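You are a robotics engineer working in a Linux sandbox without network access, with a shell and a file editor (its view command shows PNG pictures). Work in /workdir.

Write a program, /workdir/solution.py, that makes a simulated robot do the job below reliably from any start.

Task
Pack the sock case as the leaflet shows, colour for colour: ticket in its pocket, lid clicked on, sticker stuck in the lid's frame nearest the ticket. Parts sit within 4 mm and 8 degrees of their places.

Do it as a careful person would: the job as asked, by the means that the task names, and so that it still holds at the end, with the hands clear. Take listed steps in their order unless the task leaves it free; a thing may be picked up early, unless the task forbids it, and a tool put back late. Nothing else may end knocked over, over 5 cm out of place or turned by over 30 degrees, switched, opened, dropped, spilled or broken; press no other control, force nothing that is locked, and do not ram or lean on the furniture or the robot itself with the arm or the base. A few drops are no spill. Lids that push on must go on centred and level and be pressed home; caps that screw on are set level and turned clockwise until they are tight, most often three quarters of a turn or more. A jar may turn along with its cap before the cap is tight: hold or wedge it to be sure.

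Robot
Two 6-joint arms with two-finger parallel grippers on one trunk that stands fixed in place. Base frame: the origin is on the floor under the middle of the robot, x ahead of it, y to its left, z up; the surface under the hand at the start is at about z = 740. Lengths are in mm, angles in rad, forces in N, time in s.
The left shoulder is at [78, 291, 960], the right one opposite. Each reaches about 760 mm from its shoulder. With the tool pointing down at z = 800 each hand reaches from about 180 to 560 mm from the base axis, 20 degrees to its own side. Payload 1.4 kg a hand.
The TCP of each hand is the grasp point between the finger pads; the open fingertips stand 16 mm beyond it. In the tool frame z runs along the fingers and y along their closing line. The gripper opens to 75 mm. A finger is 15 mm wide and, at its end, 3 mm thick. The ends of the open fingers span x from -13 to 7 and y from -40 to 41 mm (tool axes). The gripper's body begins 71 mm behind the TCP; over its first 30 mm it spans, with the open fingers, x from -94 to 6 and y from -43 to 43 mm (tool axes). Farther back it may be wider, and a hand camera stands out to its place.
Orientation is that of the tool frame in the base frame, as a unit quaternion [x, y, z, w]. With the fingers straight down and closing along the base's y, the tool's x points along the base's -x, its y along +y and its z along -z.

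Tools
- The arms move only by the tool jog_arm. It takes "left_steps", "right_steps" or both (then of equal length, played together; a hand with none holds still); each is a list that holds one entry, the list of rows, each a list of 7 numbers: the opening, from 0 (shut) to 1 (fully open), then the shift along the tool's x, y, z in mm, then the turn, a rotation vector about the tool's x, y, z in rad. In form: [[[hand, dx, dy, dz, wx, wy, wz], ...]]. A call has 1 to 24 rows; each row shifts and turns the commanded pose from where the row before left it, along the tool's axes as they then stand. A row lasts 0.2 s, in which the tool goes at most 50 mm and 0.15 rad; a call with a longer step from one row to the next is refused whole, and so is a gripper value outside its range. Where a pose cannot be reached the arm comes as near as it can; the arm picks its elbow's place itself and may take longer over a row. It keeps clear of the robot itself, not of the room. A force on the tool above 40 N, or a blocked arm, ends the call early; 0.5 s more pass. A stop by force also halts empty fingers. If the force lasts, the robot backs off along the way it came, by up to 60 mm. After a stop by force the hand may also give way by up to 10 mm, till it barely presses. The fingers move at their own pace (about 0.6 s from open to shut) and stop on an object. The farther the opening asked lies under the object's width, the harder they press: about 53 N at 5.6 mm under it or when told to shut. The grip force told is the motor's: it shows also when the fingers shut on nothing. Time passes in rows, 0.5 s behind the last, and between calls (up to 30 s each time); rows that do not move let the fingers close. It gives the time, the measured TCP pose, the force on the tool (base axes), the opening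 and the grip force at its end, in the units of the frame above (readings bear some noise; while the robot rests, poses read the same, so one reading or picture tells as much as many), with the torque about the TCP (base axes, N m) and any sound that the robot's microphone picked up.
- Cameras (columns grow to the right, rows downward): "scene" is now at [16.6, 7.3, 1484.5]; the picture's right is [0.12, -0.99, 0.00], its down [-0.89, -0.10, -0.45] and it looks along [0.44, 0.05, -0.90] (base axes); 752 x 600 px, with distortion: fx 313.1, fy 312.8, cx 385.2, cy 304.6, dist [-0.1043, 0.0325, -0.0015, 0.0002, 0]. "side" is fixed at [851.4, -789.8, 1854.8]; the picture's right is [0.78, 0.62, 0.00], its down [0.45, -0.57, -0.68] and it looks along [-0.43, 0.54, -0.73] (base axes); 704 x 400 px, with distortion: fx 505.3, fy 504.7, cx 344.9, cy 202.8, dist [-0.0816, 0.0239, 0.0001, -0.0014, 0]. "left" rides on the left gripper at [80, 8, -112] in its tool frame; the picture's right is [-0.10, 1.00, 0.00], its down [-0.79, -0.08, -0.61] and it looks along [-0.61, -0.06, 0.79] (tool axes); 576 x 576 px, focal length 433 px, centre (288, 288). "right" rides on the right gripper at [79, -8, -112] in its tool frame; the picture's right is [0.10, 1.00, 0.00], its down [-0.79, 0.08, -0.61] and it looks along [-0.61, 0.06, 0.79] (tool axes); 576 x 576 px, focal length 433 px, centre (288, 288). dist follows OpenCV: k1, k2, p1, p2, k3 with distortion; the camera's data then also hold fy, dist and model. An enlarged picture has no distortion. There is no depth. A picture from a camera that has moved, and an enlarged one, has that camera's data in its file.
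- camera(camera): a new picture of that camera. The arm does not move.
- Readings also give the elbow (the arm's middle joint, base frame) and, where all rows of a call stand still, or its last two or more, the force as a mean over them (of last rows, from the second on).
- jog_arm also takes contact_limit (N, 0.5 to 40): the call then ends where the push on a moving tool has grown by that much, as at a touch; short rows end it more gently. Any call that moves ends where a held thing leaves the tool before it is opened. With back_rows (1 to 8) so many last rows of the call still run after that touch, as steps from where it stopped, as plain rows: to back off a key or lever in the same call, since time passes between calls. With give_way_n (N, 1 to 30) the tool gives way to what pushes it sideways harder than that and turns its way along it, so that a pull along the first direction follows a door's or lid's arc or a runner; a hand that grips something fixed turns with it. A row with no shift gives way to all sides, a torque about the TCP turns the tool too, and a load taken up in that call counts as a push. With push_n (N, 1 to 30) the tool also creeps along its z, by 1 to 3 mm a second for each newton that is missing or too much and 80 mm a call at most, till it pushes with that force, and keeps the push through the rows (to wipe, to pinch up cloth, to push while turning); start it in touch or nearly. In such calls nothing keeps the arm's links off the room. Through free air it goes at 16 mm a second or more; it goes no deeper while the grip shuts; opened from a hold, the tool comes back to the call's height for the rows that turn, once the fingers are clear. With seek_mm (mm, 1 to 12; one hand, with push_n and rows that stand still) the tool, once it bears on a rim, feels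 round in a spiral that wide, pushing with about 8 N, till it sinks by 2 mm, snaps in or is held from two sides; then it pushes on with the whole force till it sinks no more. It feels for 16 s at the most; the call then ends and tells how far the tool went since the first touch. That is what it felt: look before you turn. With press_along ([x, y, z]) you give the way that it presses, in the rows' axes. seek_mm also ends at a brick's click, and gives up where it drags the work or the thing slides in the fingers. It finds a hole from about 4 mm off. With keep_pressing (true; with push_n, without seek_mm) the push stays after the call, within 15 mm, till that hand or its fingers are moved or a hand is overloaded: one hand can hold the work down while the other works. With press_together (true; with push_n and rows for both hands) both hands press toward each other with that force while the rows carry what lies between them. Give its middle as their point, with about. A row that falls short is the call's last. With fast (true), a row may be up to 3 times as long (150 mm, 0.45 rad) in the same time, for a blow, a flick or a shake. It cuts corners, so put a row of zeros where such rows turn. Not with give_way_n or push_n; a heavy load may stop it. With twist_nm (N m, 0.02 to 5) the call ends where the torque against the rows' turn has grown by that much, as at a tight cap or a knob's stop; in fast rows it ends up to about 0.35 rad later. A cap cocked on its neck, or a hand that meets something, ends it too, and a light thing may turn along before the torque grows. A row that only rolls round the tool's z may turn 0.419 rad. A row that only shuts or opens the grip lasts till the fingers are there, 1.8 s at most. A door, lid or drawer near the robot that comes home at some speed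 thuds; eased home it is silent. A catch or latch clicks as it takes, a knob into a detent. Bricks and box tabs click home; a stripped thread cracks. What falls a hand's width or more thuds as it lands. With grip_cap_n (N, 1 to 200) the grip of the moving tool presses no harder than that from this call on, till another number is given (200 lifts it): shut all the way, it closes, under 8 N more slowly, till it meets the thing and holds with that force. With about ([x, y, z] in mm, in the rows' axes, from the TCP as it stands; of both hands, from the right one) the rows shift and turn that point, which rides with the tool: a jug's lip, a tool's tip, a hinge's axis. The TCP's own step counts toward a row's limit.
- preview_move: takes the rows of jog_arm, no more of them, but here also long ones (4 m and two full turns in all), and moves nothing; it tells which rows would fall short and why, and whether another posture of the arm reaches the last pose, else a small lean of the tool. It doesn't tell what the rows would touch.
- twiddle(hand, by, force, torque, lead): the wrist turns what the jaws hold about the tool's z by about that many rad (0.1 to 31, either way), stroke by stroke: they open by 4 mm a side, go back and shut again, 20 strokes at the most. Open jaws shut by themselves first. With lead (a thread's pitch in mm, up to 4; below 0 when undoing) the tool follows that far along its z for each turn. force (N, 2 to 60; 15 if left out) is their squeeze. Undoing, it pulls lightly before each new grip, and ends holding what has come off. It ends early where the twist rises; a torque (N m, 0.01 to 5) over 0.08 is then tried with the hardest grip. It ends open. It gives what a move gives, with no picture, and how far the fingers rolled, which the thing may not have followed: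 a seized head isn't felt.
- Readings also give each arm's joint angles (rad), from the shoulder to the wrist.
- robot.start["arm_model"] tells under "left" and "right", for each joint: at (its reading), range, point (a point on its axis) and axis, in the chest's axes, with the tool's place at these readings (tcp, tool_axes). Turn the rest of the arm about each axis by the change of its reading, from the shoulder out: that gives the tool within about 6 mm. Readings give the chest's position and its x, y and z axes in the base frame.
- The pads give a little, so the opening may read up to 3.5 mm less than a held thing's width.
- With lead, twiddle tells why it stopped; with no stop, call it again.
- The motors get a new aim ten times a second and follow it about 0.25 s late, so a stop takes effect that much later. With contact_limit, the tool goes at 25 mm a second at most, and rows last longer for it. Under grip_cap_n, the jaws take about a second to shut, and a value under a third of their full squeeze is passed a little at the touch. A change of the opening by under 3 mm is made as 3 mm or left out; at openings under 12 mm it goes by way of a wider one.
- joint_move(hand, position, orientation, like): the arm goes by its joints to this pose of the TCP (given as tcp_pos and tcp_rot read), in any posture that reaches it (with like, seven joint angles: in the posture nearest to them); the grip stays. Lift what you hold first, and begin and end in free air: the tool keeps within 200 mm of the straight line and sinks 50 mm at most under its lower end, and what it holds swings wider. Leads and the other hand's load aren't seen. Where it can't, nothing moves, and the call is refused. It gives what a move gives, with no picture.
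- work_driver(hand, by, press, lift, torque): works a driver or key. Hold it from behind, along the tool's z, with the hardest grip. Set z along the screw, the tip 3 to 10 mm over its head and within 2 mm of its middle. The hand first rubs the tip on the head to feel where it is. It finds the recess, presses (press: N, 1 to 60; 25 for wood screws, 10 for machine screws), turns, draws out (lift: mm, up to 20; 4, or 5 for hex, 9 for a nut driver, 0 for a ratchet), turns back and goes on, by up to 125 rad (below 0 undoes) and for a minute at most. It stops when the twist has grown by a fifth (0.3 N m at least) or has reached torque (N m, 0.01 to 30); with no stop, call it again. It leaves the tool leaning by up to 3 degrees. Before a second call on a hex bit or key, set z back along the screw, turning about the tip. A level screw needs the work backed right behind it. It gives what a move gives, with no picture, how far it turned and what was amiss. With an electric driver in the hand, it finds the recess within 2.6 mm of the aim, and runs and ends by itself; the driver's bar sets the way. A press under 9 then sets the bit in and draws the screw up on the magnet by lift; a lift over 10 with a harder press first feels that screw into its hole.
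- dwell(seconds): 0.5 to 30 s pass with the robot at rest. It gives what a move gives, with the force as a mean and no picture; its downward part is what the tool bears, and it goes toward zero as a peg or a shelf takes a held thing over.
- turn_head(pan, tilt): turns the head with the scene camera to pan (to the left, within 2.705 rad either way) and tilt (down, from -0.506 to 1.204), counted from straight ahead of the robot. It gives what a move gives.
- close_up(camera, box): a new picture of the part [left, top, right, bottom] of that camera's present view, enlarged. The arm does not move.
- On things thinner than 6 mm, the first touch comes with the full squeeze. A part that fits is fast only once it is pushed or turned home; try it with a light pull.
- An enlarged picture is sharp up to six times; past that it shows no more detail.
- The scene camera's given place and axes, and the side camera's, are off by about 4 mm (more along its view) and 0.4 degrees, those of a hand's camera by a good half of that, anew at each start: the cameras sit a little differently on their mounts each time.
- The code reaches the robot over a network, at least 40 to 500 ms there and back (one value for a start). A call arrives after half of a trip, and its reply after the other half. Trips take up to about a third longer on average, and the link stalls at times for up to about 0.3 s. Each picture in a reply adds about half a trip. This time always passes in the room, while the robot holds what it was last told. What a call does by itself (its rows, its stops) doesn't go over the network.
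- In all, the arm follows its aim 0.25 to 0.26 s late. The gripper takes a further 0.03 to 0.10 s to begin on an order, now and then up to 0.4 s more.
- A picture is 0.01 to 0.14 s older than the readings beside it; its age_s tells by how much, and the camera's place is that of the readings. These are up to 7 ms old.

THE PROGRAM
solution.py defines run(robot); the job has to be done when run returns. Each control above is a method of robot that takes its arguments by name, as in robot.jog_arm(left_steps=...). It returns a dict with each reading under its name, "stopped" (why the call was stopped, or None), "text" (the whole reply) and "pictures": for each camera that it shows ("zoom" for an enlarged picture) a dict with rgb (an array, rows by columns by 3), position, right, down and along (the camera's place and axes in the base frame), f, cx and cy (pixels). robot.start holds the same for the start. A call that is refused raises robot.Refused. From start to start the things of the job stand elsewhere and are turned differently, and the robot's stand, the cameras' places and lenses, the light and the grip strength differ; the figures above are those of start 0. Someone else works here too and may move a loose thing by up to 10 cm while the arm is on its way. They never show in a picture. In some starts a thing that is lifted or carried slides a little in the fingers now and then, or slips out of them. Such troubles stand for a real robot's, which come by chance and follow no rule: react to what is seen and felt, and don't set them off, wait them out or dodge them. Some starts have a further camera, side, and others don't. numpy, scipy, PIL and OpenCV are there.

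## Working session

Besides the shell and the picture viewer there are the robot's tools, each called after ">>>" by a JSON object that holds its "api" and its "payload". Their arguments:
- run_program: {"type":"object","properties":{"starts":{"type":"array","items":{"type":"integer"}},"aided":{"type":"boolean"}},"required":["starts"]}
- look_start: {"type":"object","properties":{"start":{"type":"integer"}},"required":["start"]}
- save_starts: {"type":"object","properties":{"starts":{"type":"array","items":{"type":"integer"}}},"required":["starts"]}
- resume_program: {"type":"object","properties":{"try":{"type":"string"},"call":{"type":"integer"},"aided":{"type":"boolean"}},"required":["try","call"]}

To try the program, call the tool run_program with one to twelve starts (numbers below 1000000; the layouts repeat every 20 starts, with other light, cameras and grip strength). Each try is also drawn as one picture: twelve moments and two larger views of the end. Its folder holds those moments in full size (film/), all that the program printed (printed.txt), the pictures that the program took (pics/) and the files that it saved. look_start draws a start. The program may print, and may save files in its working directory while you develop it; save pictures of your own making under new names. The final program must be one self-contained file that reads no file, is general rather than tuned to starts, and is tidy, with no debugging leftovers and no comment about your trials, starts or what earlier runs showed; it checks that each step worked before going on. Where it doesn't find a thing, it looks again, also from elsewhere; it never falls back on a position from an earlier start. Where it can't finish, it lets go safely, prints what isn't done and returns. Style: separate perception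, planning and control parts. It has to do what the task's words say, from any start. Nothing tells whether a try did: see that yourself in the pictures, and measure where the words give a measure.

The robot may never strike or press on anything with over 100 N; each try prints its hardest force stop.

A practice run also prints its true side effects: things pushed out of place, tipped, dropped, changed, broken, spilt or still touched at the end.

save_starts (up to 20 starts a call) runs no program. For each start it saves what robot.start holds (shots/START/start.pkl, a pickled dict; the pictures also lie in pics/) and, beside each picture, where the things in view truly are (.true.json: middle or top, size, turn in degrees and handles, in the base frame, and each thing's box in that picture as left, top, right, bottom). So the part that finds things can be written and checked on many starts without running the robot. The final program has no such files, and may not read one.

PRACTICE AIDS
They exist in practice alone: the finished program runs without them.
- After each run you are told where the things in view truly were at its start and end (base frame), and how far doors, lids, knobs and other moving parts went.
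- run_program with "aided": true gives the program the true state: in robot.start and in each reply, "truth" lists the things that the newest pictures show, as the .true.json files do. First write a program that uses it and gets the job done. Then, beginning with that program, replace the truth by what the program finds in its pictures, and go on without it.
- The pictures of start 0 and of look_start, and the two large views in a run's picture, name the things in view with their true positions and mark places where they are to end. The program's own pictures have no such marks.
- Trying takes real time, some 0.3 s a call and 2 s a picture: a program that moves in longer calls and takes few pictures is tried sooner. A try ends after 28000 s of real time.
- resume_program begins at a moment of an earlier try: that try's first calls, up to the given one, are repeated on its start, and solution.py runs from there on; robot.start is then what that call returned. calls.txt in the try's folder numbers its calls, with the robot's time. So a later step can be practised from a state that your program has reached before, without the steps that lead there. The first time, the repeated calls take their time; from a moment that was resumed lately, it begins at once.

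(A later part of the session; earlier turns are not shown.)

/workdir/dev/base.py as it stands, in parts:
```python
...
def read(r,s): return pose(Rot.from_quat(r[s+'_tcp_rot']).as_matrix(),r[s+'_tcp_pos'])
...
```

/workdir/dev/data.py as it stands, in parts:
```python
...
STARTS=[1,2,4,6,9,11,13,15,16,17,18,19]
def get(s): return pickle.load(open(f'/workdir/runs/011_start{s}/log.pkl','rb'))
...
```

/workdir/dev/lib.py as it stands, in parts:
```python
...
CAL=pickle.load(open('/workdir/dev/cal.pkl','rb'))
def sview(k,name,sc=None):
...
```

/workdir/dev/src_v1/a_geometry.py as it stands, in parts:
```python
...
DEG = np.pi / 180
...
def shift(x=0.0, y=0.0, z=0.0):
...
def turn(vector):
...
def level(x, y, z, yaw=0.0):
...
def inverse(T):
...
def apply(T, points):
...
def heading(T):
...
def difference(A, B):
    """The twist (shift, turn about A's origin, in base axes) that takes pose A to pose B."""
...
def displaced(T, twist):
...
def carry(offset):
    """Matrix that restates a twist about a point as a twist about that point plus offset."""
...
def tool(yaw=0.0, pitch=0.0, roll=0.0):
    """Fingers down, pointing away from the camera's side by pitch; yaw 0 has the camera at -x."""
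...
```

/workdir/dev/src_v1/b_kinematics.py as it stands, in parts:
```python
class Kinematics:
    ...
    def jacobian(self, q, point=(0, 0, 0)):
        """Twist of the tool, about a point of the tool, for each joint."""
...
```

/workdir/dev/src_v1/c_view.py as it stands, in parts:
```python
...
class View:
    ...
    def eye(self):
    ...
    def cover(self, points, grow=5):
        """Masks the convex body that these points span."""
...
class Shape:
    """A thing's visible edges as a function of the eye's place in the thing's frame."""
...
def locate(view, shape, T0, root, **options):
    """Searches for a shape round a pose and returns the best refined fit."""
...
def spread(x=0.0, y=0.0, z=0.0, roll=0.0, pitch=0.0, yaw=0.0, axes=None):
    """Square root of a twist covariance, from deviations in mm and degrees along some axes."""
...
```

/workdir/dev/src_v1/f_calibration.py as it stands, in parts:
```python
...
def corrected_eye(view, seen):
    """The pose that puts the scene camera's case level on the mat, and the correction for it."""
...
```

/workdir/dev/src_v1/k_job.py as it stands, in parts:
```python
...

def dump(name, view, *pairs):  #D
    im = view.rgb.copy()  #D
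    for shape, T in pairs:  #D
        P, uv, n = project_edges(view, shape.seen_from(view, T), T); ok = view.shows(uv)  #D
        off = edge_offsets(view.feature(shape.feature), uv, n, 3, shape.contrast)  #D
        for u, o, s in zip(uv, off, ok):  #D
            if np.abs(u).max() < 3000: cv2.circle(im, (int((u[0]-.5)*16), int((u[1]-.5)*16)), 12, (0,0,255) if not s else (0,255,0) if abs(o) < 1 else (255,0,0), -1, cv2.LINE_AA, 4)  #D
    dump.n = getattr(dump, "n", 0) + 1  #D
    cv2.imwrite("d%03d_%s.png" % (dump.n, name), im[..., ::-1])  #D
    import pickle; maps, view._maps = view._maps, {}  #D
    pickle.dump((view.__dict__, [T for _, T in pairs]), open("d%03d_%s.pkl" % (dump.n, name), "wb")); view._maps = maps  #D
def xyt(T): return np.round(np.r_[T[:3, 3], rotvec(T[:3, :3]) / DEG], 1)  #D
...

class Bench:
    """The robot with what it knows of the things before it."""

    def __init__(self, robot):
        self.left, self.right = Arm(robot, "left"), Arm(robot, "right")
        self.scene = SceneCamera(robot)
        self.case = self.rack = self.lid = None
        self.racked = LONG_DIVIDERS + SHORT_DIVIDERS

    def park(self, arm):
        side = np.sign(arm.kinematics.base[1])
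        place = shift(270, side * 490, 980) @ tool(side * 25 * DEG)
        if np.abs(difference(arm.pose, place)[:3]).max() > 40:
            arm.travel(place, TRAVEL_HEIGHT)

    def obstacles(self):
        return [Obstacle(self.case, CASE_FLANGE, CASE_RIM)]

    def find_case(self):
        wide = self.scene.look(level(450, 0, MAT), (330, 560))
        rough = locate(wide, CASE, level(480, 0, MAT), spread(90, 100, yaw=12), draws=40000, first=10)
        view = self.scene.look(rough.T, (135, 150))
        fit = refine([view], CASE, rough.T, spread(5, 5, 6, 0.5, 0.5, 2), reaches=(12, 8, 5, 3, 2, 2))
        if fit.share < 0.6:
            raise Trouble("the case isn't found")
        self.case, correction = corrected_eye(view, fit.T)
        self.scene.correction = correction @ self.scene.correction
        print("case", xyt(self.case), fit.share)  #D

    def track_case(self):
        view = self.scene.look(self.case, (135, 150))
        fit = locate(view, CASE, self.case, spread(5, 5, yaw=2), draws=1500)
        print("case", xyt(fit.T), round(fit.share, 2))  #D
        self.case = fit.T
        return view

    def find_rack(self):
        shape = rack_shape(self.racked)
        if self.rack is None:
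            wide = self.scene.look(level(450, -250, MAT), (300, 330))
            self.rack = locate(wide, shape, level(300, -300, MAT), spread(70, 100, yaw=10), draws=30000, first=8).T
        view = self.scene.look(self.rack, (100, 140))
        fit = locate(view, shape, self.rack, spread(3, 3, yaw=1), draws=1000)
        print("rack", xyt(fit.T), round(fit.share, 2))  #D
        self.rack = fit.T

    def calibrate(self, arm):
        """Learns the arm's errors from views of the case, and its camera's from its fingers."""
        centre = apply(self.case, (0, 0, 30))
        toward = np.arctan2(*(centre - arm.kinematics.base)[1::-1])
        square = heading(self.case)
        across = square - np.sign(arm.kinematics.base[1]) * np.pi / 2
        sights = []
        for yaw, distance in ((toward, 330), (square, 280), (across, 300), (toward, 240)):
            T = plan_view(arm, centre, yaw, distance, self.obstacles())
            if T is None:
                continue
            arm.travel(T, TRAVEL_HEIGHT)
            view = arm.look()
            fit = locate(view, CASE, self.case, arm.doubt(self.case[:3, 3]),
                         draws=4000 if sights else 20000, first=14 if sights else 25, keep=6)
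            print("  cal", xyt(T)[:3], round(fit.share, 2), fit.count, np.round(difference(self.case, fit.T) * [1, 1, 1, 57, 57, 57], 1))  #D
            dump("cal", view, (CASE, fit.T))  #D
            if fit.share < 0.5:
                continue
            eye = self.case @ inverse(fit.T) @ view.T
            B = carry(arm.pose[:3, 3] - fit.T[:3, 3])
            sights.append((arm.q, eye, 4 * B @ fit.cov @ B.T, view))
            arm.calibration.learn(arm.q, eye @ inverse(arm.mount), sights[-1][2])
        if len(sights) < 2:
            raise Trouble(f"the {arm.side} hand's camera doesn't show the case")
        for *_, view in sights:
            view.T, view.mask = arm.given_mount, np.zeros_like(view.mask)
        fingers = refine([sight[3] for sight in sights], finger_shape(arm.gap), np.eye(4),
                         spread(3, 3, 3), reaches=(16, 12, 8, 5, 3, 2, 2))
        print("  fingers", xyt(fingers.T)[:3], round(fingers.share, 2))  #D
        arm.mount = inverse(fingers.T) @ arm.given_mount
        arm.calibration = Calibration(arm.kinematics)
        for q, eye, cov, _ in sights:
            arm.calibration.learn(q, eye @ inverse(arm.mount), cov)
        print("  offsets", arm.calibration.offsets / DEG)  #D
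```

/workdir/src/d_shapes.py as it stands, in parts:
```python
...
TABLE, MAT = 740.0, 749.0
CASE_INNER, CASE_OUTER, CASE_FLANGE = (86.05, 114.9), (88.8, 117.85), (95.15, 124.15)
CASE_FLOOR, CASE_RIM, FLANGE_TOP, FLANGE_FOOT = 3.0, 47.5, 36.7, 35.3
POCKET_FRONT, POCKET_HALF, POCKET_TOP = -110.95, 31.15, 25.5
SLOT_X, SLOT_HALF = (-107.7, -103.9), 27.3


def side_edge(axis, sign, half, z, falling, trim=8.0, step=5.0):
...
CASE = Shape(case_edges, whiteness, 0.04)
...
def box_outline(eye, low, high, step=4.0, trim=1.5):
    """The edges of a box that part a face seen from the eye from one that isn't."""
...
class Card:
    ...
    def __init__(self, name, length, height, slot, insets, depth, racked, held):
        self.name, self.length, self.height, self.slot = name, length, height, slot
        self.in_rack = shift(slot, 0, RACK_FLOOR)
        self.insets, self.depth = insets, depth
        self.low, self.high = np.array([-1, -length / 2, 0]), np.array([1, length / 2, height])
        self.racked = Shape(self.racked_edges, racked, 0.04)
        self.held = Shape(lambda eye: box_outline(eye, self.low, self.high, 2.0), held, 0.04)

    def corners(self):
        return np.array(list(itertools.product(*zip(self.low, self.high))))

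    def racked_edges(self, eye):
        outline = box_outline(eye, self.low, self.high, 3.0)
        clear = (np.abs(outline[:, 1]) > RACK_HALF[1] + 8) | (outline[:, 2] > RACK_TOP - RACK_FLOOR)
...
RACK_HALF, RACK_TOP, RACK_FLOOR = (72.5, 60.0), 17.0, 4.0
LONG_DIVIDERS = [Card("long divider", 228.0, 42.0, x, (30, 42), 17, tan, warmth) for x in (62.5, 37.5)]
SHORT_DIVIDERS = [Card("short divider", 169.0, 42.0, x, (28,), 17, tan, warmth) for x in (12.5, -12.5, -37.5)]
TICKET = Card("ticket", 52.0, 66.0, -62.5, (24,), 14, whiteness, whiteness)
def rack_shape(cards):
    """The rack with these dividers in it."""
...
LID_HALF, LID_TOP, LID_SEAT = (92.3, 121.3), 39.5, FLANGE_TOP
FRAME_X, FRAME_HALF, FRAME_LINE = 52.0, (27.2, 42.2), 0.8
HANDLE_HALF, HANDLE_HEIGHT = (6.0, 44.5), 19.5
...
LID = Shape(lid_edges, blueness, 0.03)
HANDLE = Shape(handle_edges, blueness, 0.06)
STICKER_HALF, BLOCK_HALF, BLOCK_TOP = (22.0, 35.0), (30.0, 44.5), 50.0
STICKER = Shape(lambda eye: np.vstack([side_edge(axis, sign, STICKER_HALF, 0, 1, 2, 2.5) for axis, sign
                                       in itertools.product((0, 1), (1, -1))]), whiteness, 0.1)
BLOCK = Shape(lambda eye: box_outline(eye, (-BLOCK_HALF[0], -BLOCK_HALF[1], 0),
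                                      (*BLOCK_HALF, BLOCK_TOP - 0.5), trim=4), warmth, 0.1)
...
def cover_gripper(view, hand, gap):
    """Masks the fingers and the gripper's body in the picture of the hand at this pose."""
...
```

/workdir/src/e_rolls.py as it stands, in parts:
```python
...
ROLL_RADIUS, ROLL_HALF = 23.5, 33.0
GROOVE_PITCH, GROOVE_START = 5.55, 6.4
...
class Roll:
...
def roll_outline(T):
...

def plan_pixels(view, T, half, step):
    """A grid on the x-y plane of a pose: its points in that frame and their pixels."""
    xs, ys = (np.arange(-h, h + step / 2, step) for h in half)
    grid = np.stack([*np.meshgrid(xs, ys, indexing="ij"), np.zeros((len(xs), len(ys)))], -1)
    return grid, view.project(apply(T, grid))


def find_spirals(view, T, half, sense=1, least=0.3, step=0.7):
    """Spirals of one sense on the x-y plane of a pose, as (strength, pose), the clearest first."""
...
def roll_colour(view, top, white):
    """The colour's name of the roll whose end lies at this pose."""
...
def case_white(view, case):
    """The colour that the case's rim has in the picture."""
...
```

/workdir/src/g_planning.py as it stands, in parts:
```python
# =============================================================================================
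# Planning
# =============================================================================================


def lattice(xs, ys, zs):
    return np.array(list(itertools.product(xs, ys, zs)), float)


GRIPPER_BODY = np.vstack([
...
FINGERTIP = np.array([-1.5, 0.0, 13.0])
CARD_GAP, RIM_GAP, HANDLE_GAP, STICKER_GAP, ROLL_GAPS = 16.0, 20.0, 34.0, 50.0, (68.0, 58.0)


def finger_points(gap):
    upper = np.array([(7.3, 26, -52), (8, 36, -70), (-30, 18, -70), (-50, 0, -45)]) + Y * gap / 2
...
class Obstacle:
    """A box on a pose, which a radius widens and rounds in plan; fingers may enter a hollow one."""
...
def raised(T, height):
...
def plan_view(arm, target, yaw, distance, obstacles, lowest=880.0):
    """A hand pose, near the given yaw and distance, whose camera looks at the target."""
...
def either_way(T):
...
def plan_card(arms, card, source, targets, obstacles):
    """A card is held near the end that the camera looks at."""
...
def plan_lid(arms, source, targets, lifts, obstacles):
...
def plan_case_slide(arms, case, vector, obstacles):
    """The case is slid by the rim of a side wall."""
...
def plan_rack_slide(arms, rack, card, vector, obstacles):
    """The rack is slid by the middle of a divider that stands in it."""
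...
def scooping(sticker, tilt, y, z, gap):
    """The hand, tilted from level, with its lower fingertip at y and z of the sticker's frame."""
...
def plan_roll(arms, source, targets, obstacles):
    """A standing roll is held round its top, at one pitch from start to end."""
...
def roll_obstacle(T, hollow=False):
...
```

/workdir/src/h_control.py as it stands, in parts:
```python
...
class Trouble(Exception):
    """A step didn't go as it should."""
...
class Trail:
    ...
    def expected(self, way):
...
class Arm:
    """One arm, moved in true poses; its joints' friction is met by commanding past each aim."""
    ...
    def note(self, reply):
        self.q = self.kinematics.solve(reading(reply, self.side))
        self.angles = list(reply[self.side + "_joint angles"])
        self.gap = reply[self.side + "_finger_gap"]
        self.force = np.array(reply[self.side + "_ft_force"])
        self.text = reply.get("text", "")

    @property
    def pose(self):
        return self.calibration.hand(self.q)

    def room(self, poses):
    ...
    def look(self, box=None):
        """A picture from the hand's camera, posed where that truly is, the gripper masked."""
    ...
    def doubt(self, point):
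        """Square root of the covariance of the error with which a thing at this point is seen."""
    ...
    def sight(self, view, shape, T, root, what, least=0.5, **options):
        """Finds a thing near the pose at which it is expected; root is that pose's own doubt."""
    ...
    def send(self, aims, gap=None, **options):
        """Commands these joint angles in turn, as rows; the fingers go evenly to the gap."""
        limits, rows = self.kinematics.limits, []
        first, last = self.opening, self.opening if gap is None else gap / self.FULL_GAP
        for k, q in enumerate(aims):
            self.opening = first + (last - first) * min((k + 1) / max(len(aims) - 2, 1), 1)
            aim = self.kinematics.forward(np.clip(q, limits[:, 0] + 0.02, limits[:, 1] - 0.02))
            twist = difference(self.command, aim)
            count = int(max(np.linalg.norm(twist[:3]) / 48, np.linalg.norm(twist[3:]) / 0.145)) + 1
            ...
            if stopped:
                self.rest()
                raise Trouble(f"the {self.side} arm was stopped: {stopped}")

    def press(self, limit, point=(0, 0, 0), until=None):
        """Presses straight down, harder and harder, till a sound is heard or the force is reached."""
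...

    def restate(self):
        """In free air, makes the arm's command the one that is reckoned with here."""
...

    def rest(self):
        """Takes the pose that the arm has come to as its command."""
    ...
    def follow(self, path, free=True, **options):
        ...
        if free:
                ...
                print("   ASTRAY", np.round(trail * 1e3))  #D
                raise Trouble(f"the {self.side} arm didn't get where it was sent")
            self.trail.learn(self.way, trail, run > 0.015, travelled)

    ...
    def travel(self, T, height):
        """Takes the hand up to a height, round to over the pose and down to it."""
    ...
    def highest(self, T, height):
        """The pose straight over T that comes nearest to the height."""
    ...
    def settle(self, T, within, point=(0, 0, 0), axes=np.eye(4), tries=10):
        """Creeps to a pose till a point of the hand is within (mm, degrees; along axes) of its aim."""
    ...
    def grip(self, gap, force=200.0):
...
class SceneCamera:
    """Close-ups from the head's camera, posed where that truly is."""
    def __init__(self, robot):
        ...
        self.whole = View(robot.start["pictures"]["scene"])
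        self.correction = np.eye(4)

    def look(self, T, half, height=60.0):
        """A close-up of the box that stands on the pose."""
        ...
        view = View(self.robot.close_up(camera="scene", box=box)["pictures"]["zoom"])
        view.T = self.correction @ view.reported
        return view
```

```bash
cd /workdir && python3 - <<'E'
s=open('src/k_job.py').read()
dbg=s[s.index('def dump('):s.index('class Bench:')]
cal=s[s.index('    def calibrate(self, arm):'):]
open('src/j_bench.py','w').write('''# =============================================================================================
# The job
# =============================================================================================

TRAVEL_HEIGHT = 900.0
EASY = 0.15


'''+dbg+'''class Bench:
    """The robot, what it knows of the things before it, and the looks that keep that true."""

    def __init__(self, robot):
        self.robot = robot
        self.left, self.right = self.arms = [Arm(robot, side) for side in ("left", "right")]
        self.scene = SceneCamera(robot)
        self.case = self.leaflet = self.rack = self.lid = self.block = self.white = None
        self.racked = LONG_DIVIDERS + SHORT_DIVIDERS
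        self.loose, self.packed = [], []
        self.ticket_in = False

    def park(self, arm):
        side = np.sign(arm.kinematics.base[1])
        place = shift(270, side * 490, 980) @ tool(side * 45 * DEG)
        if np.abs(difference(arm.pose, place)[:3]).max() > 40:
            arm.travel(place, TRAVEL_HEIGHT)

    def stand_back(self):
        for arm in self.arms:
            self.park(arm)

    def obstacles(self, handled=None):
        """What the hands keep clear of; the fingers may go to the handled roll."""
        things = [Obstacle(self.case, CASE_FLANGE, CASE_RIM, hollow=True),
                  Obstacle(self.leaflet, (100, 280), 350)]
        things += [roll_obstacle(self.case @ cell) for cell in self.packed]
        things += [roll_obstacle(roll.T, roll is handled) for roll in self.loose]
        if self.rack is not None:
            things.append(Obstacle(self.rack, (RACK_HALF[0], 114), 46, hollow=True))
        if self.lid is not None:
            things += [Obstacle(self.lid, LID_HALF, LID_TOP, hollow=True),
                       Obstacle(self.lid, HANDLE_HALF, LID_TOP + HANDLE_HEIGHT, hollow=True)]
        if self.block is not None:
            things.append(Obstacle(self.block @ shift(-4, 14), (34, 59), BLOCK_TOP, hollow=True))
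        if self.ticket_in:
            things.append(Obstacle(self.case @ POCKET, (1, TICKET.length / 2), TICKET.height))
        return things

    def hand_views(self, target, distance=330.0):
        """Pictures of a place from each hand that is free and can look there."""
        for arm in self.arms:
            toward = np.arctan2(*(target - arm.kinematics.base)[1::-1])
            T = plan_view(arm, target, toward, distance, [] if self.case is None else self.obstacles())
            if T is not None and not arm.holds():
                arm.travel(T, TRAVEL_HEIGHT)
                view = arm.look()
                self.park(arm)
                yield view

    def find(self, what, shape, last, region, half, least=0.5, mark=None, slack=0.0):
        """Finds a thing where it was last seen, else by its mark round the region, also by hand."""
        def inspect(view, T):
            fit = locate(view, shape, T, spread(4, 4, 6 * slack, slack / 2, slack / 2, 3), draws=2000)
            print("  find", what, xyt(fit.T), round(fit.share, 2))  #D
            dump(what, view, (shape, fit.T))  #D
            return fit

        if last is not None:
            fit = inspect(self.scene.look(last, np.add(half, 25)), last)
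            if fit.share >= least:
                return fit.T
            region = last
        wide = self.scene.look(region, np.add(half, (200, 260)))
        for view in itertools.chain([wide], self.hand_views(region[:3, 3])):
            T = locate(view, mark or shape, region, spread(75, 90, yaw=11), draws=40000, first=9).T
            fit = inspect(self.scene.look(T, np.add(half, 25)), T)
            if fit.share < least and view is not wide:
                fit = inspect(view, T)
            if fit.share >= least:
                return fit.T
        raise Trouble(f"the {what} isn't found")

    def find_case(self):
        """Finds the case; the first time, it also tells the scene camera's error."""
        first = self.case is None
        seen = self.find("case", CASE, self.case, level(480, 0, MAT), (112, 125), 0.45, slack=float(first))
        if first:
            seen, self.scene.correction = corrected_eye(self.scene.latest, seen)
            self.scene.latest.T = self.scene.correction @ self.scene.latest.reported
            self.leaflet = seen @ shift(130, -200, TABLE - MAT) @ turn(Y * 25 * DEG) @ shift(100)
            self.white = case_white(self.scene.latest, seen)
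        self.case = seen

    def find_rack(self):
        self.rack = self.find("rack", rack_shape(self.racked), self.rack, self.case @ shift(-150, -280),
                              (80, 115), 0.4)

    def find_lid(self):
        self.lid = self.find("lid", LID, self.lid, self.case @ shift(0, -280), LID_HALF, 0.6, HANDLE)

    def find_block(self):
        self.block = self.find("sticker's block", BLOCK, self.block, self.case @ shift(-150), (45, 75), 0.35)

    def find_rolls(self, view=None):
        """Finds the rolls that stand outside the case."""
        if view is None:
            self.loose = []
            view = self.scene.look(self.case @ shift(-50, 230), (280, 330))
        tops = level(*self.case[:2, 3], MAT + 2 * ROLL_HALF) @ shift(-50, 200)
        for strength, top in find_spirals(view, tops, (330, 420), least=0.36):
            known = [roll.T for roll in self.loose] + [self.case @ cell for cell in self.packed]
            if all(np.linalg.norm((T - top)[:2, 3]) > 30 for T in known):
                self.loose.append(Roll(roll_colour(view, top, self.white), top @ shift(z=-ROLL_HALF)))
        print("  rolls", [(r.colour, *np.round(r.T[:2, 3]).astype(int).tolist()) for r in self.loose])  #D

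    def sight_case(self, arm, view, covered=(), least=0.35):
        """The case's pose as a hand's camera shows it, but for the bodies that cover it."""
        for points in list(covered) + [roll_outline(self.case @ cell) for cell in self.packed] + [
                roll_outline(roll.T) for roll in self.loose]:
            view.cover(points)
        return arm.sight(view, CASE, self.case, spread(1, 1, yaw=0.5), "case", least, draws=2500)

'''+cal)

open('src/k_job.py','w').write('''
class Load:
    """A thing in a hand: its pose there, and its place in the case's frame."""

    def __init__(self, arm, held, place):
        self.arm, self.held, self.place = arm, held, place

    @property
    def pose(self):
        return self.arm.pose @ self.held

    def hand(self, T):
        """The hand's pose that brings the thing to T."""
        return T @ inverse(self.held)

    def check(self, view, shape, what, slip, least=0.5):
        """Measures anew where the thing lies in the hand; slip is its doubt in the hand's axes."""
        hand = self.arm.pose
        root = carry(self.pose[:3, 3] - hand[:3, 3]) @ spread(*slip, axes=hand)
        fit = locate(view, shape, self.pose, root, draws=2000, first=10)
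        print("   held", round(fit.share, 2), fit.count, xyt(inverse(self.pose) @ fit.T), fit.doubt())  #D
        dump("held", view, (shape, fit.T))  #D
        if fit.share < least:
            raise Trouble(f"the {what} isn't seen in the {self.arm.side} hand")
        self.held = inverse(hand) @ fit.T


def feasible(move, what):
    print("  plan", what, move.arm.side, round(move.merit, 2), "pitch", round(np.arccos(-move.pick[2, 2]) / DEG))  #D
    if move.merit <= -0.1:
        raise Trouble(f"no hand can move the {what}")
    return move


def close_on(arm, T, axes, widths, what, force=200.0, within=(0.8, 2, 1.5, 1.5, 0.7, 0.6)):
    """Lowers the open hand to a grasp and shuts it; returns where it stood just before."""
    opened = arm.opening * arm.FULL_GAP
    arm.move(raised(T, 22), step=10)
    arm.settle(raised(T, 22), 2 * np.array(within), axes=axes, tries=4)
    arm.move(T, step=8)
    if not arm.settle(T, within, axes=axes) and np.linalg.norm(difference(arm.pose, T)[:3]) > 5:
        raise Trouble(f"the fingers don't get round the {what}")
    before = arm.pose
    arm.grip(0, force)
    print("   gap", arm.gap, xyt(inverse(T) @ arm.pose))  #D
    if not widths[0] < arm.gap < widths[1]:
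        arm.grip(opened)
        raise Trouble(f"the fingers missed the {what}")
    return before


def pinched(hand, T, grasp):
    """The pose in the hand of a thing at T, which the shutting fingers centre and square up."""
    off = difference(grasp, inverse(T) @ hand)
    return inverse(displaced(grasp, off * (0, 1, 1, 1, 0, 0)))


def slide(bench, move, shape, T, gap, widths, what):
    """Slides a thing at T over the mat."""
    arm = feasible(move, what).arm
    arm.grip(gap)
    arm.travel(raised(move.pick, 45), TRAVEL_HEIGHT)
    seen = arm.sight(arm.look(), shape, T, spread(2, 2, yaw=1), what, 0.35) @ inverse(T)
    close_on(arm, seen @ move.pick, np.eye(4), widths, what, within=(1.5, 1.5, 1.5, 2, 2, 2))
    try:
        arm.move(seen @ move.place, step=5, free=False)
        arm.settle(seen @ move.place, (2, 2, 2, 2, 2, 2), tries=4)
    finally:
        arm.grip(gap)
    arm.move(raised(arm.pose, 30), step=10, free=False)
    bench.park(arm)


class Preparation:
    """Finds the things, learns the arms' errors, and slides within reach what lies beyond it."""

    name = "the things found and within reach"

    def __init__(self, bench):
        self.bench, self.calibrated = bench, []

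    def take(self):
        bench = self.bench
        bench.find_case()
        bench.find_rack()
        bench.find_lid()
        bench.find_block()
        bench.find_rolls()
        for arm in bench.arms:
            if arm not in self.calibrated:
                bench.calibrate(arm)
                self.calibrated.append(arm)
                bench.park(arm)
        if not self.case_tried and self.case_ease() < 0.3:
            self.draw_case_in()
        if not self.rack_tried and self.rack_ease() < EASY:
            self.push_rack_out()

    case_tried = rack_tried = False

    def case_ease(self):
        bench = self.bench
        return plan_lid(bench.arms, bench.lid, either_way(bench.case @ shift(z=LID_SEAT)), LID_LIFTS,
                        bench.obstacles()).merit

    def rack_ease(self):
        bench = self.bench
        return plan_card(bench.arms, TICKET, bench.rack @ TICKET.in_rack, [bench.case @ POCKET],
                         bench.obstacles()).merit

    def draw_case_in(self):
        bench = self.bench
        front = POCKET_FRONT - apply(inverse(bench.case), bench.block[:3, 3])[0] - BLOCK_HALF[0]
        nearer = np.clip(front - 6, 0, 33)
        vector = bench.case[:3, :3] @ (-nearer, -np.sqrt(44 ** 2 - nearer ** 2), 0)
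        move = plan_case_slide(bench.arms, bench.case, vector, bench.obstacles())
        slide(bench, move, CASE, bench.case, RIM_GAP, (0.5, 6), "case")
        self.case_tried, bench.case = True, pose(p=vector) @ bench.case
        bench.find_case()

    def push_rack_out(self):
        bench = self.bench
        farther = np.clip(205 - apply(bench.rack, TICKET.in_rack[:3, 3])[0], 10, 40)
        gap = apply(inverse(bench.rack), bench.lid[:3, 3])[0] - LID_HALF[0] - RACK_HALF[0]
        if gap < farther + 1:
            target = shift(farther + 4 - gap) @ bench.lid
            move = plan_lid(bench.arms, bench.lid, [target], (40, 40), bench.obstacles())
            slide(bench, move, LID, bench.lid, HANDLE_GAP, HANDLE_WIDTHS, "lid")
            bench.lid = target
            bench.find_lid()
        move = plan_rack_slide(bench.arms, bench.rack, bench.racked[1], X * farther, bench.obstacles())
        slide(bench, move, rack_shape(bench.racked), bench.rack, CARD_GAP, CARD_WIDTHS, "rack")
        self.rack_tried, bench.rack = True, shift(farther) @ bench.rack
        bench.find_rack()

    def done(self):
        return len(self.calibrated) == 2


class CardStep:
    """A card goes from the rack into a narrow place, its near corner first."""

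    def __init__(self, bench, card, places, mouth, play):
        self.bench, self.card, self.places, self.mouth, self.play = bench, card, places, mouth, play
        self.name = f"the {card.name} in its place"

    def take(self):
        bench, card = self.bench, self.card
        bench.find_case()
        bench.find_rack()
        source = bench.rack @ card.in_rack
        move = feasible(plan_card(bench.arms[::-1], card, source, [bench.case @ T for T in self.places],
                                  bench.obstacles()), card.name)
        arm, grasp = move.arm, inverse(source) @ move.pick
        arm.grip(CARD_GAP)
        arm.travel(raised(move.pick, 50), TRAVEL_HEIGHT)
        view = arm.look()
        source = arm.sight(view, rack_shape(bench.racked), bench.rack, spread(2, 2, yaw=1), "rack",
                           0.3) @ card.in_rack
        fit = locate(view, card.racked, source, spread(1, 2, 0.5, 0.3, 0.5, 0.4), draws=1500, first=8)
        print("   racked", round(fit.share, 2), fit.count, xyt(inverse(source) @ fit.T))  #D
        dump("racked", view, (card.racked, fit.T))  #D
        if fit.share < 0.4:
            raise Trouble(f"the {card.name} isn't seen in the rack")
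        hand = close_on(arm, fit.T @ grasp, fit.T, CARD_WIDTHS, card.name)
        bench.racked = [other for other in bench.racked if other is not card]
        load = Load(arm, pinched(hand, fit.T, grasp), inverse(bench.case) @ move.place @ inverse(grasp))
        return load

    def aim(self, load, case, side, gap, height, tilt=0.0):
        """The hand's pose with the card's near lower corner that far from its end of the place."""
        end = np.sign(inverse(load.held)[1, 3])
        corner = shift(0, end * self.card.length / 2, 0)
        return load.hand(case @ load.place @ shift(side, end * (self.play - gap), height) @ corner
                         @ turn(-X * end * tilt) @ inverse(corner))

    def hover(self, load, gap, tilt):
        """Brings the card over its place, measures both there, and returns the case's pose."""
        bench, arm = self.bench, load.arm
        if arm.pose[2, 3] < TRAVEL_HEIGHT - 60:
            arm.move(raised(arm.pose, 35), step=8, free=False)
        arm.travel(self.aim(load, bench.case, 0, gap, self.mouth + 16, tilt), TRAVEL_HEIGHT + 15)
        view = arm.look()
        load.check(view, self.card.held, self.card.name, (3, 0.25, 3, 0.2, 2.5, 0.15), 0.35)
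        return bench.sight_case(arm, view, [apply(load.pose, self.card.corners())])

    def steady(self, load, case, T, within, tries=10):
        end = np.sign(inverse(load.held)[1, 3])
        corner = apply(load.held, Y * end * self.card.length / 2)
        return load.arm.settle(T, within, corner, case @ load.place, tries)

    def height(self, load, case):
        """How far the card's higher lower corner is over its seat."""
        print("   height", xyt(inverse(case @ load.place) @ load.pose), load.arm.force)  #D
        return apply(inverse(case @ load.place) @ load.pose, self.card.corners()[::2])[:, 2].max()

    def let_go(self, arm):
        arm.grip(CARD_GAP)
        arm.move(raised(arm.pose, 30), step=10, free=False)


class DividerStep(CardStep):
    def __init__(self, bench, card, place, gate):
        span = CASE_INNER[1] if abs(place[0, 0]) > 0.5 else CASE_INNER[0]
        super().__init__(bench, card, either_way(place), CASE_RIM - CASE_FLOOR, span - card.length / 2)
        self.gate = gate

    def put(self, load):
        arm, tilt, mouth = load.arm, 14 / self.card.length, self.mouth
        case = self.hover(load, 2.5, tilt)

        def aim(*where):
            return self.aim(load, case, *where)

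        arm.move(aim(0, 2.5, mouth + 4, tilt), step=5)
        self.steady(load, case, aim(0, 2.5, mouth + 4, tilt), (0.8, 0.9, 1.5, 0.7, 0.7, 0.3))
        arm.move(aim(0, 2.5, mouth - 5, tilt), step=4, free=False)
        self.steady(load, case, aim(0, 2.5, mouth - 5, tilt), (1, 1.3, 1.5, 1, 1, 0.3), 3)
        arm.move(aim(0, -1, mouth - 6, tilt), aim(0, -0.5, mouth - 7), step=3, free=False)
        for sweep in (1.2, 2.5, 4.0):
            arm.move(aim(0, 0, self.gate), step=4, free=False)
            self.steady(load, case, aim(0, 0, self.gate), (0.6, 2.5, 1.5, 0.6, 0.8, 0.25), 6)
            arm.move(*[aim(sweep * side, 0, self.gate - 4 - 2 * k)
                       for k, side in enumerate((0, 1, -1, 1, -1, 0))], step=2, free=False)
            arm.move(aim(0, 0, -3), step=5, free=False)
            if self.height(load, case) < 5:
                arm.press(5, load.held[:3, 3], firm=False)
                self.height(load, case)  #D
                return self.let_go(arm)
        raise Trouble(f"the {self.card.name} doesn't go down")

    def done(self):
        bench = self.bench
        bench.find_case()
        seat = bench.case @ self.places[0]
        fit = locate(bench.scene.latest, self.card.top, seat, spread(1.5, 1, 4, 2, 0, 0.7, seat), draws=2000)
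        off = np.abs(apply(inverse(seat) @ fit.T, self.card.corners()) - self.card.corners()).max()
        print("  seated", round(fit.share, 2), xyt(inverse(seat) @ fit.T), round(off, 1))  #D
        dump("seated", bench.scene.latest, (self.card.top, fit.T))  #D
        return True


class TicketStep(CardStep):
    def __init__(self, bench):
        super().__init__(bench, TICKET, [POCKET], POCKET_TOP - POCKET[2, 3], SLOT_HALF - TICKET.length / 2)

    def put(self, load):
        arm, tilt, mouth = load.arm, 9 * DEG, self.mouth
        case = self.hover(load, 6, tilt)

        def aim(*where):
            return self.aim(load, case, *where)

        for sweep in (0.8, 2.0, 3.2):
            arm.move(aim(0, 6, mouth + 3, tilt), step=4)
            self.steady(load, case, aim(0, 6, mouth + 3, tilt), (0.4, 1.5, 1.2, 1, 1, 0.5))
            arm.look()  #D
            arm.move(*[aim(sweep * side, 6, mouth - 1 - k, tilt)
                       for k, side in enumerate((0, 1, -1, 1, -1, 0))], step=2, free=False)
            self.height(load, case)  #D
            arm.move(aim(0, -1, mouth - 6, tilt), aim(0, -0.5, mouth - 8), aim(0, 0, -3), step=3, free=False)
            if self.height(load, case) < 6:
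                arm.press(5, load.held[:3, 3], firm=False)
                self.height(load, case)  #D
                self.bench.ticket_in = True
                return self.let_go(arm)
        raise Trouble("the ticket doesn't go into its pocket")

    def done(self):
        self.bench.find_case()
        return self.bench.ticket_in


class RollStep:
    """A roll of one colour goes into its cell."""

    def __init__(self, bench, colour, cell):
        self.bench, self.colour, self.cell = bench, colour, cell
        self.name = f"a {colour} roll in its cell"

    def take(self):
        bench = self.bench
        bench.find_case()
        bench.find_rolls()
        rolls = [roll for roll in bench.loose if roll.colour == self.colour]
        if not rolls:
            raise Trouble(f"no {self.colour} roll is found")
        target = apply(bench.case, self.cell[:3, 3])
        move, roll = max(((plan_roll(bench.arms, roll.T[:3, 3], [target], bench.obstacles(roll)), roll)
                          for roll in rolls), key=lambda choice: choice[0].score)
        arm = feasible(move, f"{self.colour} roll").arm
        grasp = inverse(roll.T) @ move.pick
        arm.grip(ROLL_GAPS[0])
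        arm.travel(raised(move.pick, 55), TRAVEL_HEIGHT)
        view = arm.look()
        dump("roll", view, (ROLL, roll.T))  #D
        tops = find_spirals(view, roll.T @ shift(z=ROLL_HALF), (14, 14))
        print("   spiral", [(round(a, 2), xyt(inverse(roll.T) @ T)) for a, T in tops])  #D
        if not tops:
            raise Trouble(f"the {self.colour} roll isn't where it was")
        seen = tops[0][1] @ shift(z=-ROLL_HALF)
        aim = pose(p=(seen - roll.T)[:3, 3]) @ move.pick
        hand = close_on(arm, aim, aim, ROLL_WIDTHS, f"{self.colour} roll", ROLL_GRIP, (2, 1.5, 2, 1.2, 1.2, 5))
        held = inverse(hand) @ seen
        held[1, 3] = 0
        bench.loose.remove(roll)
        place = inverse(bench.case) @ move.place @ inverse(aim) @ seen
        return Load(arm, held, place)

    def put(self, load):
        bench, arm = self.bench, load.arm

        def aim(case, height, side=(0, 0)):
            spin = heading(load.place)
            return load.hand(case @ shift(*side, height) @ self.cell @ turn(Z * spin))

        arm.travel(aim(bench.case, 78), TRAVEL_HEIGHT)
        view = arm.look()
        dump("rollheld", view, (ROLL, load.pose))  #D
        tops = find_spirals(view, load.pose @ shift(z=ROLL_HALF), (10, 10))
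        print("   held spiral", [(round(a, 2), xyt(inverse(load.pose) @ T)) for a, T in tops])  #D
        if tops:
            load.held = inverse(arm.pose) @ tops[0][1] @ shift(z=-ROLL_HALF)
            load.place = load.place @ turn(Z * 0)
        case = bench.sight_case(arm, view, [roll_outline(load.pose)])
        centre = load.held[:3, 3]
        arm.move(aim(case, 48), step=8)
        arm.settle(aim(case, 48), (1.2, 1.2, 2, 1.5, 1.5, 8), centre - 0 * Z)
        arm.move(aim(case, 5), step=8, free=False)
        arm.settle(aim(case, 5), (0.8, 0.8, 2, 1.5, 1.5, 8), centre, tries=6)
        arm.move(aim(case, -2), step=3, free=False)
        print("   down", xyt(inverse(case @ self.cell) @ load.pose), arm.force)  #D
        dump("rolldown", arm.look(), (ROLL, load.pose))  #D
        arm.grip(ROLL_GAPS[1])
        arm.move(raised(arm.pose, 35), step=10, free=False)

    def done(self):
        bench = self.bench
        bench.find_case()
        view = bench.scene.latest
        tops = find_spirals(view, bench.case @ self.cell @ shift(z=ROLL_HALF), (8, 8))
        print("  cell", [(round(a, 2), xyt(inverse(bench.case @ self.cell) @ T)[:2], roll_colour(view, T, bench.white)) for a, T in tops])  #D
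        if tops:
            bench.packed.append(self.cell)
        return bool(tops)


class LidStep:
    """The lid goes over one corner of the case first, then down level, and is pressed home."""

    name = "the lid clicked on"

    def __init__(self, bench):
        self.bench, self.clicked = bench, False

    def take(self):
        bench = self.bench
        bench.find_case()
        bench.find_lid()
        move = feasible(plan_lid(bench.arms[::-1], bench.lid, either_way(bench.case @ shift(z=LID_SEAT)),
                                 LID_LIFTS, bench.obstacles()), "lid")
        arm, grasp = move.arm, inverse(bench.lid) @ move.pick
        arm.grip(HANDLE_GAP)
        arm.travel(raised(move.pick, 55), TRAVEL_HEIGHT)
        lid = arm.sight(arm.look(), LID, bench.lid, spread(2, 2, 1, yaw=0.5), "lid")
        hand = close_on(arm, lid @ grasp, lid, HANDLE_WIDTHS, "lid's handle", within=(1, 2, 1.2, 0.8, 0.8, 0.8))
        return Load(arm, pinched(hand, lid, grasp), inverse(bench.case) @ move.place @ inverse(grasp))

    def put(self, load):
        bench, arm = self.bench, load.arm
        signs = np.array([1.0, -np.sign(arm.kinematics.base[1]), 0])
        corner = pose(p=signs * (*CASE_OUTER, 0) + Z * LID_SEAT)

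        def aim(case, out, height, rise):
            """The lid's leading corner that far out and over the rim, its neighbours higher by rise."""
            tilt = rise / 2 * np.array([-signs[1] / CASE_OUTER[1], signs[0] / CASE_OUTER[0], 0])
            return load.hand(case @ pose(p=out * signs + Z * (CASE_RIM - LID_SEAT + height)) @ corner
                             @ turn(tilt) @ inverse(corner) @ load.place)

        over = aim(bench.case, 0, 32, 0)
        if np.linalg.norm((arm.pose - over)[:2, 3]) > 30:
            arm.move(arm.highest(arm.pose, max(arm.pose[2, 3], over[2, 3] + 12)), step=10, free=False)
            arm.move(arm.highest(over, over[2, 3] + 12), step=20)
        arm.move(over, step=10)
        view = arm.look()
        load.check(view, LID, "lid", (3, 0.7, 2, 0.7, 2.5, 0.7))
        case = bench.sight_case(arm, view, least=0.2)
        centre = load.held[:3, 3]
        arm.move(aim(case, 3, 4, 10), step=5)
        arm.settle(aim(case, 3, 4, 10), (0.8, 0.8, 1.2, 0.4, 0.4, 0.25), centre, case)
        arm.move(aim(case, 3, -6, 10), step=3, free=False)
        arm.settle(aim(case, 3, -6, 10), (1.2, 1.2, 1.2, 0.5, 0.5, 0.3), centre, case, 3)
        bench.scene.look(bench.case, (135, 150), 100)  #D
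        arm.move(aim(case, -2.5, -6, 10), aim(case, -2, -8, 0), aim(case, 0, -13, 0), step=2.5, free=False)
        print("   down", xyt(inverse(case @ load.place) @ load.pose), arm.force)  #D
        heights = apply(inverse(case @ load.place) @ load.pose, lattice((-90, 90), (-120, 120), (0,)))[:, 2]
        if heights.max() > 8:
            raise Trouble("the lid rests on the case's rim")
        try:
            self.clicked = arm.press(34, centre, until=("snap", "click"))
            print("   snap", self.clicked, xyt(inverse(case @ load.place) @ load.pose), arm.force)  #D
        finally:
            arm.grip(HANDLE_GAP)
        bench.lid = bench.case @ load.place
        arm.move(raised(arm.pose, 35), step=10, free=False)

    def done(self):
        self.bench.find_case()
        self.bench.find_lid()
        print("  lid", xyt(inverse(self.bench.case) @ self.bench.lid))  #D
        return self.clicked


class StickerStep:
    """The sticker is peeled off its block by its free end, laid far end first, and pressed."""

    name = "the sticker stuck in its frame"
    PEEL_TILT, LAY_TILT, FREE = 60 * DEG, 30 * DEG, 55.0

    def __init__(self, bench):
        self.bench = bench

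    def frame(self, lid):
        """The lid's frame that is nearest the ticket, in the case's sense."""
        back = np.sign(lid[:3, 0] @ self.bench.case[:3, 0])
        return lid @ turn(Z * np.pi * (back < 0)) @ shift(-FRAME_X, 0, LID_TOP)

    def take(self):
        bench, arm = self.bench, self.bench.left
        bench.find_block()
        source = locate(bench.scene.latest, STICKER, bench.block @ STICKER_ON_BLOCK, spread(4, 4, yaw=3)).T
        print("  sticker", xyt(inverse(bench.block) @ source))  #D

        def hand(y, z, gap):
            return scooping(source, self.PEEL_TILT, y, z, gap)

        arm.grip(STICKER_GAP)
        arm.travel(hand(48, 22, STICKER_GAP), TRAVEL_HEIGHT + 30)
        source = arm.sight(arm.look(), STICKER, source, spread(2, 2, 1, yaw=1), "sticker")
        arm.move(hand(44, 8, STICKER_GAP), hand(31, -14, STICKER_GAP), step=5)
        arm.settle(hand(28, -14, STICKER_GAP), (1.2, 1.2, 1.5, 1.5, 1.5, 1.5))
        arm.move(hand(22, 0, 30), step=4, gap=30, free=False, grip_cap_n=20)
        arm.move(hand(15, 7, 0), step=4, gap=0, free=False)
        arm.grip(0, 20)
        print("   gap", arm.gap, xyt(inverse(hand(15, 7, 0)) @ arm.pose))  #D
        arm.move(hand(4, 25, 0), hand(-6, 44, 0), hand(0, 75, 0), step=4, free=False)
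        return Load(arm, inverse(scooping(np.eye(4), 0, self.FREE - STICKER_HALF[1], 0, 0)), None)

    def put(self, load):
        bench, arm = self.bench, load.arm
        far = shift(y=-STICKER_HALF[1])

        def aim(frame, height, free=None):
            """The sticker tipped up about its far end, or with only a free length off the lid."""
            lying = 0 if free is None else self.FREE - free
            return load.hand(frame @ shift(0, lying, height) @ far @ turn(X * self.LAY_TILT)
                             @ shift(y=-lying) @ inverse(far))

        arm.travel(aim(self.frame(bench.lid), 25), TRAVEL_HEIGHT)
        frame = self.frame(arm.sight(arm.look(), LID, bench.lid, spread(1, 1, yaw=0.5), "lid"))
        tip = apply(load.held, far[:3, 3])
        arm.move(aim(frame, 8), step=4)
        arm.settle(aim(frame, 8), (0.7, 0.7, 1.2, 1, 1, 0.7), tip)
        view = bench.scene.look(frame @ shift(z=-10), (60, 80), 60)
        arm.look()  #D
        true = self.frame(bench.lid) @ inverse(frame)
        cover_gripper(view, true @ arm.pose, arm.gap)
        fit = locate(view, STICKER, true @ load.pose, spread(2, 3, 0.5, 2, 1, 2), draws=2000)
        print("   sticker held", round(fit.share, 2), fit.count, xyt(inverse(true @ load.pose) @ fit.T))  #D
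        dump("stheld", view, (STICKER, fit.T))  #D
        arm.move(aim(frame, -2), step=3, free=False)
        arm.look()  #D
        arm.move(aim(frame, 0, 20), step=3, free=False)
        arm.look()  #D
        arm.grip(14)
        arm.move(frame @ shift(0, 25, 4) @ inverse(frame) @ arm.pose, step=3, free=False)
        arm.move(raised(arm.pose, 50), free=False)

    def done(self):
        bench = self.bench
        bench.find_lid()
        frame = self.frame(bench.lid)
        fit = locate(bench.scene.latest, STICKER, frame, spread(4, 4, yaw=4))
        print("  sticker", round(fit.share, 2), xyt(inverse(frame) @ fit.T))  #D
        dump("stuck", bench.scene.latest, (STICKER, fit.T))  #D
        return True


def leaflet_steps(bench):
    """The steps in the leaflet's order; its rows of rolls run from the back, each from the left."""
    rows = (("teal", "white", "white", "teal"), ("red", "yellow", "red", "yellow"),
            ("black", "black", "blue", "blue"))
    steps = [Preparation(bench)]
    steps += [DividerStep(bench, card, level(x, 0, CASE_FLOOR), 38)
              for card, x in zip(LONG_DIVIDERS, (29, -29))]
    steps += [DividerStep(bench, card, level(0, y, CASE_FLOOR, np.pi / 2), 26)
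              for card, y in zip(SHORT_DIVIDERS, (58, 0, -58))]
    steps += [RollStep(bench, colour, shift(x, y, CASE_FLOOR + ROLL_HALF))
              for x, row in zip((58, 0, -58), rows) for y, colour in zip((87, 29, -29, -87), row)]
    return steps + [TicketStep(bench), LidStep(bench), StickerStep(bench)]


def perform(bench, step, attempts=3):
    """Takes, puts and looks till the step is seen to be done; after trouble it looks afresh."""
    load = None
    for attempt in range(attempts):
        try:
            bench.stand_back()
            if load is not None and load.arm.holds():
                bench.find_case()
            else:
                load = step.take()
            if load is not None:
                step.put(load)
            bench.stand_back()
            if step.done():
                return True
        except (Trouble, bench.robot.Refused) as trouble:
            print(f"Working on {step.name}: {trouble}")
    return False


def run(robot):
    bench = Bench(robot)
    steps = leaflet_steps(bench)
    for index, step in enumerate(steps):
        print("==", index, step.name, bench.left.time)  #D
        keep(bench, steps, index)  #D
        if not perform(bench, step):
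            print("Not done:", "; ".join(step.name for step in steps[index:]))
            if bench.left.holds() or bench.right.holds() or index == 0: return  #D
            continue  #D
            return


def keep(bench, steps, index):  #D
    import pickle  #D
    skip = ("robot", "kinematics", "calibration", "trail")  #D
    arms = [({k: v for k, v in a.__dict__.items() if k not in skip}, {k: v for k, v in a.calibration.__dict__.items() if k not in skip}, a.trail.__dict__) for a in bench.arms]  #D
    state = {k: v for k, v in bench.__dict__.items() if k not in ("robot", "left", "right", "arms", "scene", "racked", "loose")}  #D
    pickle.dump((arms, state, bench.scene.correction, [c.slot for c in bench.racked], max(a.time for a in bench.arms)), open("state%02d.pkl" % index, "wb"))  #D
''')
s=open('src/d_shapes.py').read()
s=s.replace('''        self.held = Shape(lambda eye: box_outline(eye, self.low, self.high, 2.0), held, 0.04)
''','''        self.held = Shape(lambda eye: box_outline(eye, self.low, self.high, 2.0), held, 0.04)
        self.top = Shape(self.top_edges, held, 0.04)

    def top_edges(self, eye):
        outline = box_outline(eye, self.low, self.high, 3.0)
        return outline[outline[:, 2] > self.height - 15]
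''')
s=s.replace('''SLOT_X, SLOT_HALF = (-107.7, -103.9), 27.3
''','''SLOT_X, SLOT_HALF = (-107.7, -103.9), 27.3
POCKET = shift(np.mean(SLOT_X), 0, CASE_FLOOR)
''')
s=s.replace('''STICKER = Shape(''','''STICKER_ON_BLOCK = shift(-16, 37, BLOCK_TOP + 0.5)
STICKER = Shape(''')
open('src/d_shapes.py','w').write(s)
s=open('src/e_rolls.py').read()
s=s.replace('''def plan_pixels''','''def roll_edges(eye):
    """Both sides of the groove on a roll's top, and the two lines that outline its side."""
    edges = []
    for radius in np.arange(5.0, 19.5, 0.25):
        angle = 2 * np.pi * (radius - GROOVE_START) / GROOVE_PITCH
        out = np.array([np.cos(angle), np.sin(angle), 0])
        edges += [np.r_[out * (radius + side * 0.6) + Z * ROLL_HALF, np.cross(Z, out), -side * out]
                  for side in (1, -1)]
    return np.array(edges)


ROLL = Shape(roll_edges, brightness, 0.05)


def plan_pixels''')
open('src/e_rolls.py','w').write(s)
s=open('src/g_planning.py').read()
s=s.replace('''34.0, 50.0, (68.0, 58.0)
''','''34.0, 50.0, (68.0, 58.0)
CARD_WIDTHS, HANDLE_WIDTHS, ROLL_WIDTHS = (0.45, 4), (9, 20), (34, 53)
ROLL_GRIP, LID_LIFTS = 12.0, (85, 45)
''')
open('src/g_planning.py','w').write(s)
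s=open('src/h_control.py').read()
s=s.replace('''        self.text = reply.get("text", "")
''','''        self.text = reply.get("text", "")
        self.time = reply["time_s"]  #D

    def holds(self):
        return self.opening == 0 and self.gap > 0.4
''')
a=s.index('    def press(self'); b=s.index('    def restate')
s=s[:a]+'''    def press(self, limit, point=(0, 0, 0), until=(), firm=True):
        """Presses straight down, harder and harder, till a sound is heard or the force is reached."""
        start, heard = self.q.copy(), False
        bend = -self.kinematics.jacobian(start, point)[2] / self.STIFFNESS
        if firm:
            for force in np.arange(6.0, 2 * limit, 3.0):
                self.send([start + bend * (force - 1.5), start + bend * force])
                print("   press", force, self.force, xyt(inverse(self.calibration.hand(start)) @ self.pose))  #D
                heard = any(sound in self.text for sound in until)
                if heard or np.linalg.norm(self.force) > limit:
                    break
        self.way = np.zeros(6)
        self.send([self.q + self.trail.expected(0)] * 3 if not firm else
                  [start + bend * force * share for share in (0.7, 0.4, 0.2, 0, 0)])
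        return heard

'''+s[b:]
s=s.replace('''        view.T = self.correction @ view.reported
        return view''','''        view.T = self.correction @ view.reported
        self.latest = view
        return view''')
s=s.replace('''        self.correction = np.eye(4)
''','''        self.correction, self.latest = np.eye(4), None
''')
s=s.replace('''                raise Trouble(f"the {self.side} arm didn't get''','''                self.rest()
                self.restate()
                raise Trouble(f"the {self.side} arm didn't get''')
open('src/h_control.py','w').write(s)
E
dev/build.sh && cd dev && cat > f1.py <<'E'
from lib import *
for k in STARTS:
    s,d,sc,log=get(k); case=CAL[k]['case']; w=sview(k,'wide',sc); o=[]
    for nm,pic,shape,mark,reg in (('block','sticker',BLOCK,BLOCK,shift(-150)),('lid','lid',LID,HANDLE,shift(0,-280)),('rack','rack',rack_shape(LONG_DIVIDERS+SHORT_DIVIDERS),None,shift(-150,-280))):
        T=locate(w,mark or shape,case@reg,spread(75,90,yaw=11),draws=40000,first=9).T
        v=sview(k,pic,sc); f=locate(v,shape,T,spread(4,4,yaw=3),draws=2000)
        o.append('%s %s %.2f'%(nm,np.round(xyt(inverse(case)@f.T)[[0,1,5]],1),f.share))
        if nm=='block':
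            g=locate(v,STICKER,f.T@STICKER_ON_BLOCK,spread(4,4,yaw=3)); o.append('st %s %.2f'%(np.round(xyt(inverse(f.T)@g.T)[[0,1,5]],1),g.share))
    print(k,*o)
E
time python3 f1.py
```

```text
1 block [-176.1  -29.9   -0. ] 0.57 st [-18.8  37.6   0. ] 0.72 lid [   5.2 -309.1   -0. ] 1.00 rack [-174.1 -298.9    0.1] 0.71
2 block [-178.9  -29.3    0. ] 0.46 st [-15.6  37.7  -0. ] 0.73 lid [   5.3 -308.6   -0. ] 1.00 rack [-173.9 -297.9    0.1] 0.82
4 block [-176.   -29.7   -0. ] 0.55 st [-18.3  37.5   0.1] 0.90 lid [   5.5 -309.1   -0. ] 1.00 rack [-173.8 -298.7    0.1] 0.83
6 block [-178.7  -29.2    0.1] 0.46 st [-15.7  37.5  -0.1] 0.74 lid [-266.5 -280.3   -0.1] 0.00 rack [-173.9 -298.1    0.1] 0.81
9 block [-176.3  -29.    -0.1] 0.49 st [-18.1  37.3   0.1] 1.00 lid [  10.4 -300.6    1.8] 1.00 rack [-174.  -298.3    0. ] 0.86
11 block [-176.3  -30.4    0. ] 0.53 st [-17.9  37.9   0.1] 1.00 lid [   5.4 -309.2    0. ] 0.99 rack [-173.8 -299.7   -0. ] 0.77
13 block [-176.2  -29.7    0. ] 0.59 st [-18.8  37.4   0. ] 0.75 lid [   5.  -309.1   -0.1] 1.00 rack [-174.3 -298.7    0.1] 0.68
15 block [-178.7  -29.3    0. ] 0.47 st [-15.6  37.7   0.1] 0.90 lid [   5.3 -308.4   -0.1] 1.00 rack [-173.8 -297.6    0. ] 0.79
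16 block [-176.3  -29.6    0. ] 0.49 st [-18.3  37.5  -0. ] 0.74 lid [   5.3 -309.1    0. ] 1.00 rack [-174.  -298.6    0.1] 0.83
17 block [-176.1  -29.7   -0. ] 0.55 st [-17.9  37.5   0.1] 1.00 lid [   5.4 -309.1    0. ] 0.99 rack [-173.7 -298.9    0.1] 0.80
18 block [-176.3  -30.1   -0. ] 0.53 st [-18.6  37.7   0. ] 0.76 lid [   5.  -309.4   -0. ] 1.00 rack [-174.1 -299.5    0. ] 0.75
19 block [-176.1  -29.6    0. ] 0.45 st [-18.3  37.6   0. ] 0.76 lid [   5.2 -308.8    0. ] 0.99 rack [-174.  -298.4    0.1] 0.79
real	0m39.823s
user	0m33.245s
sys	0m6.725s
```

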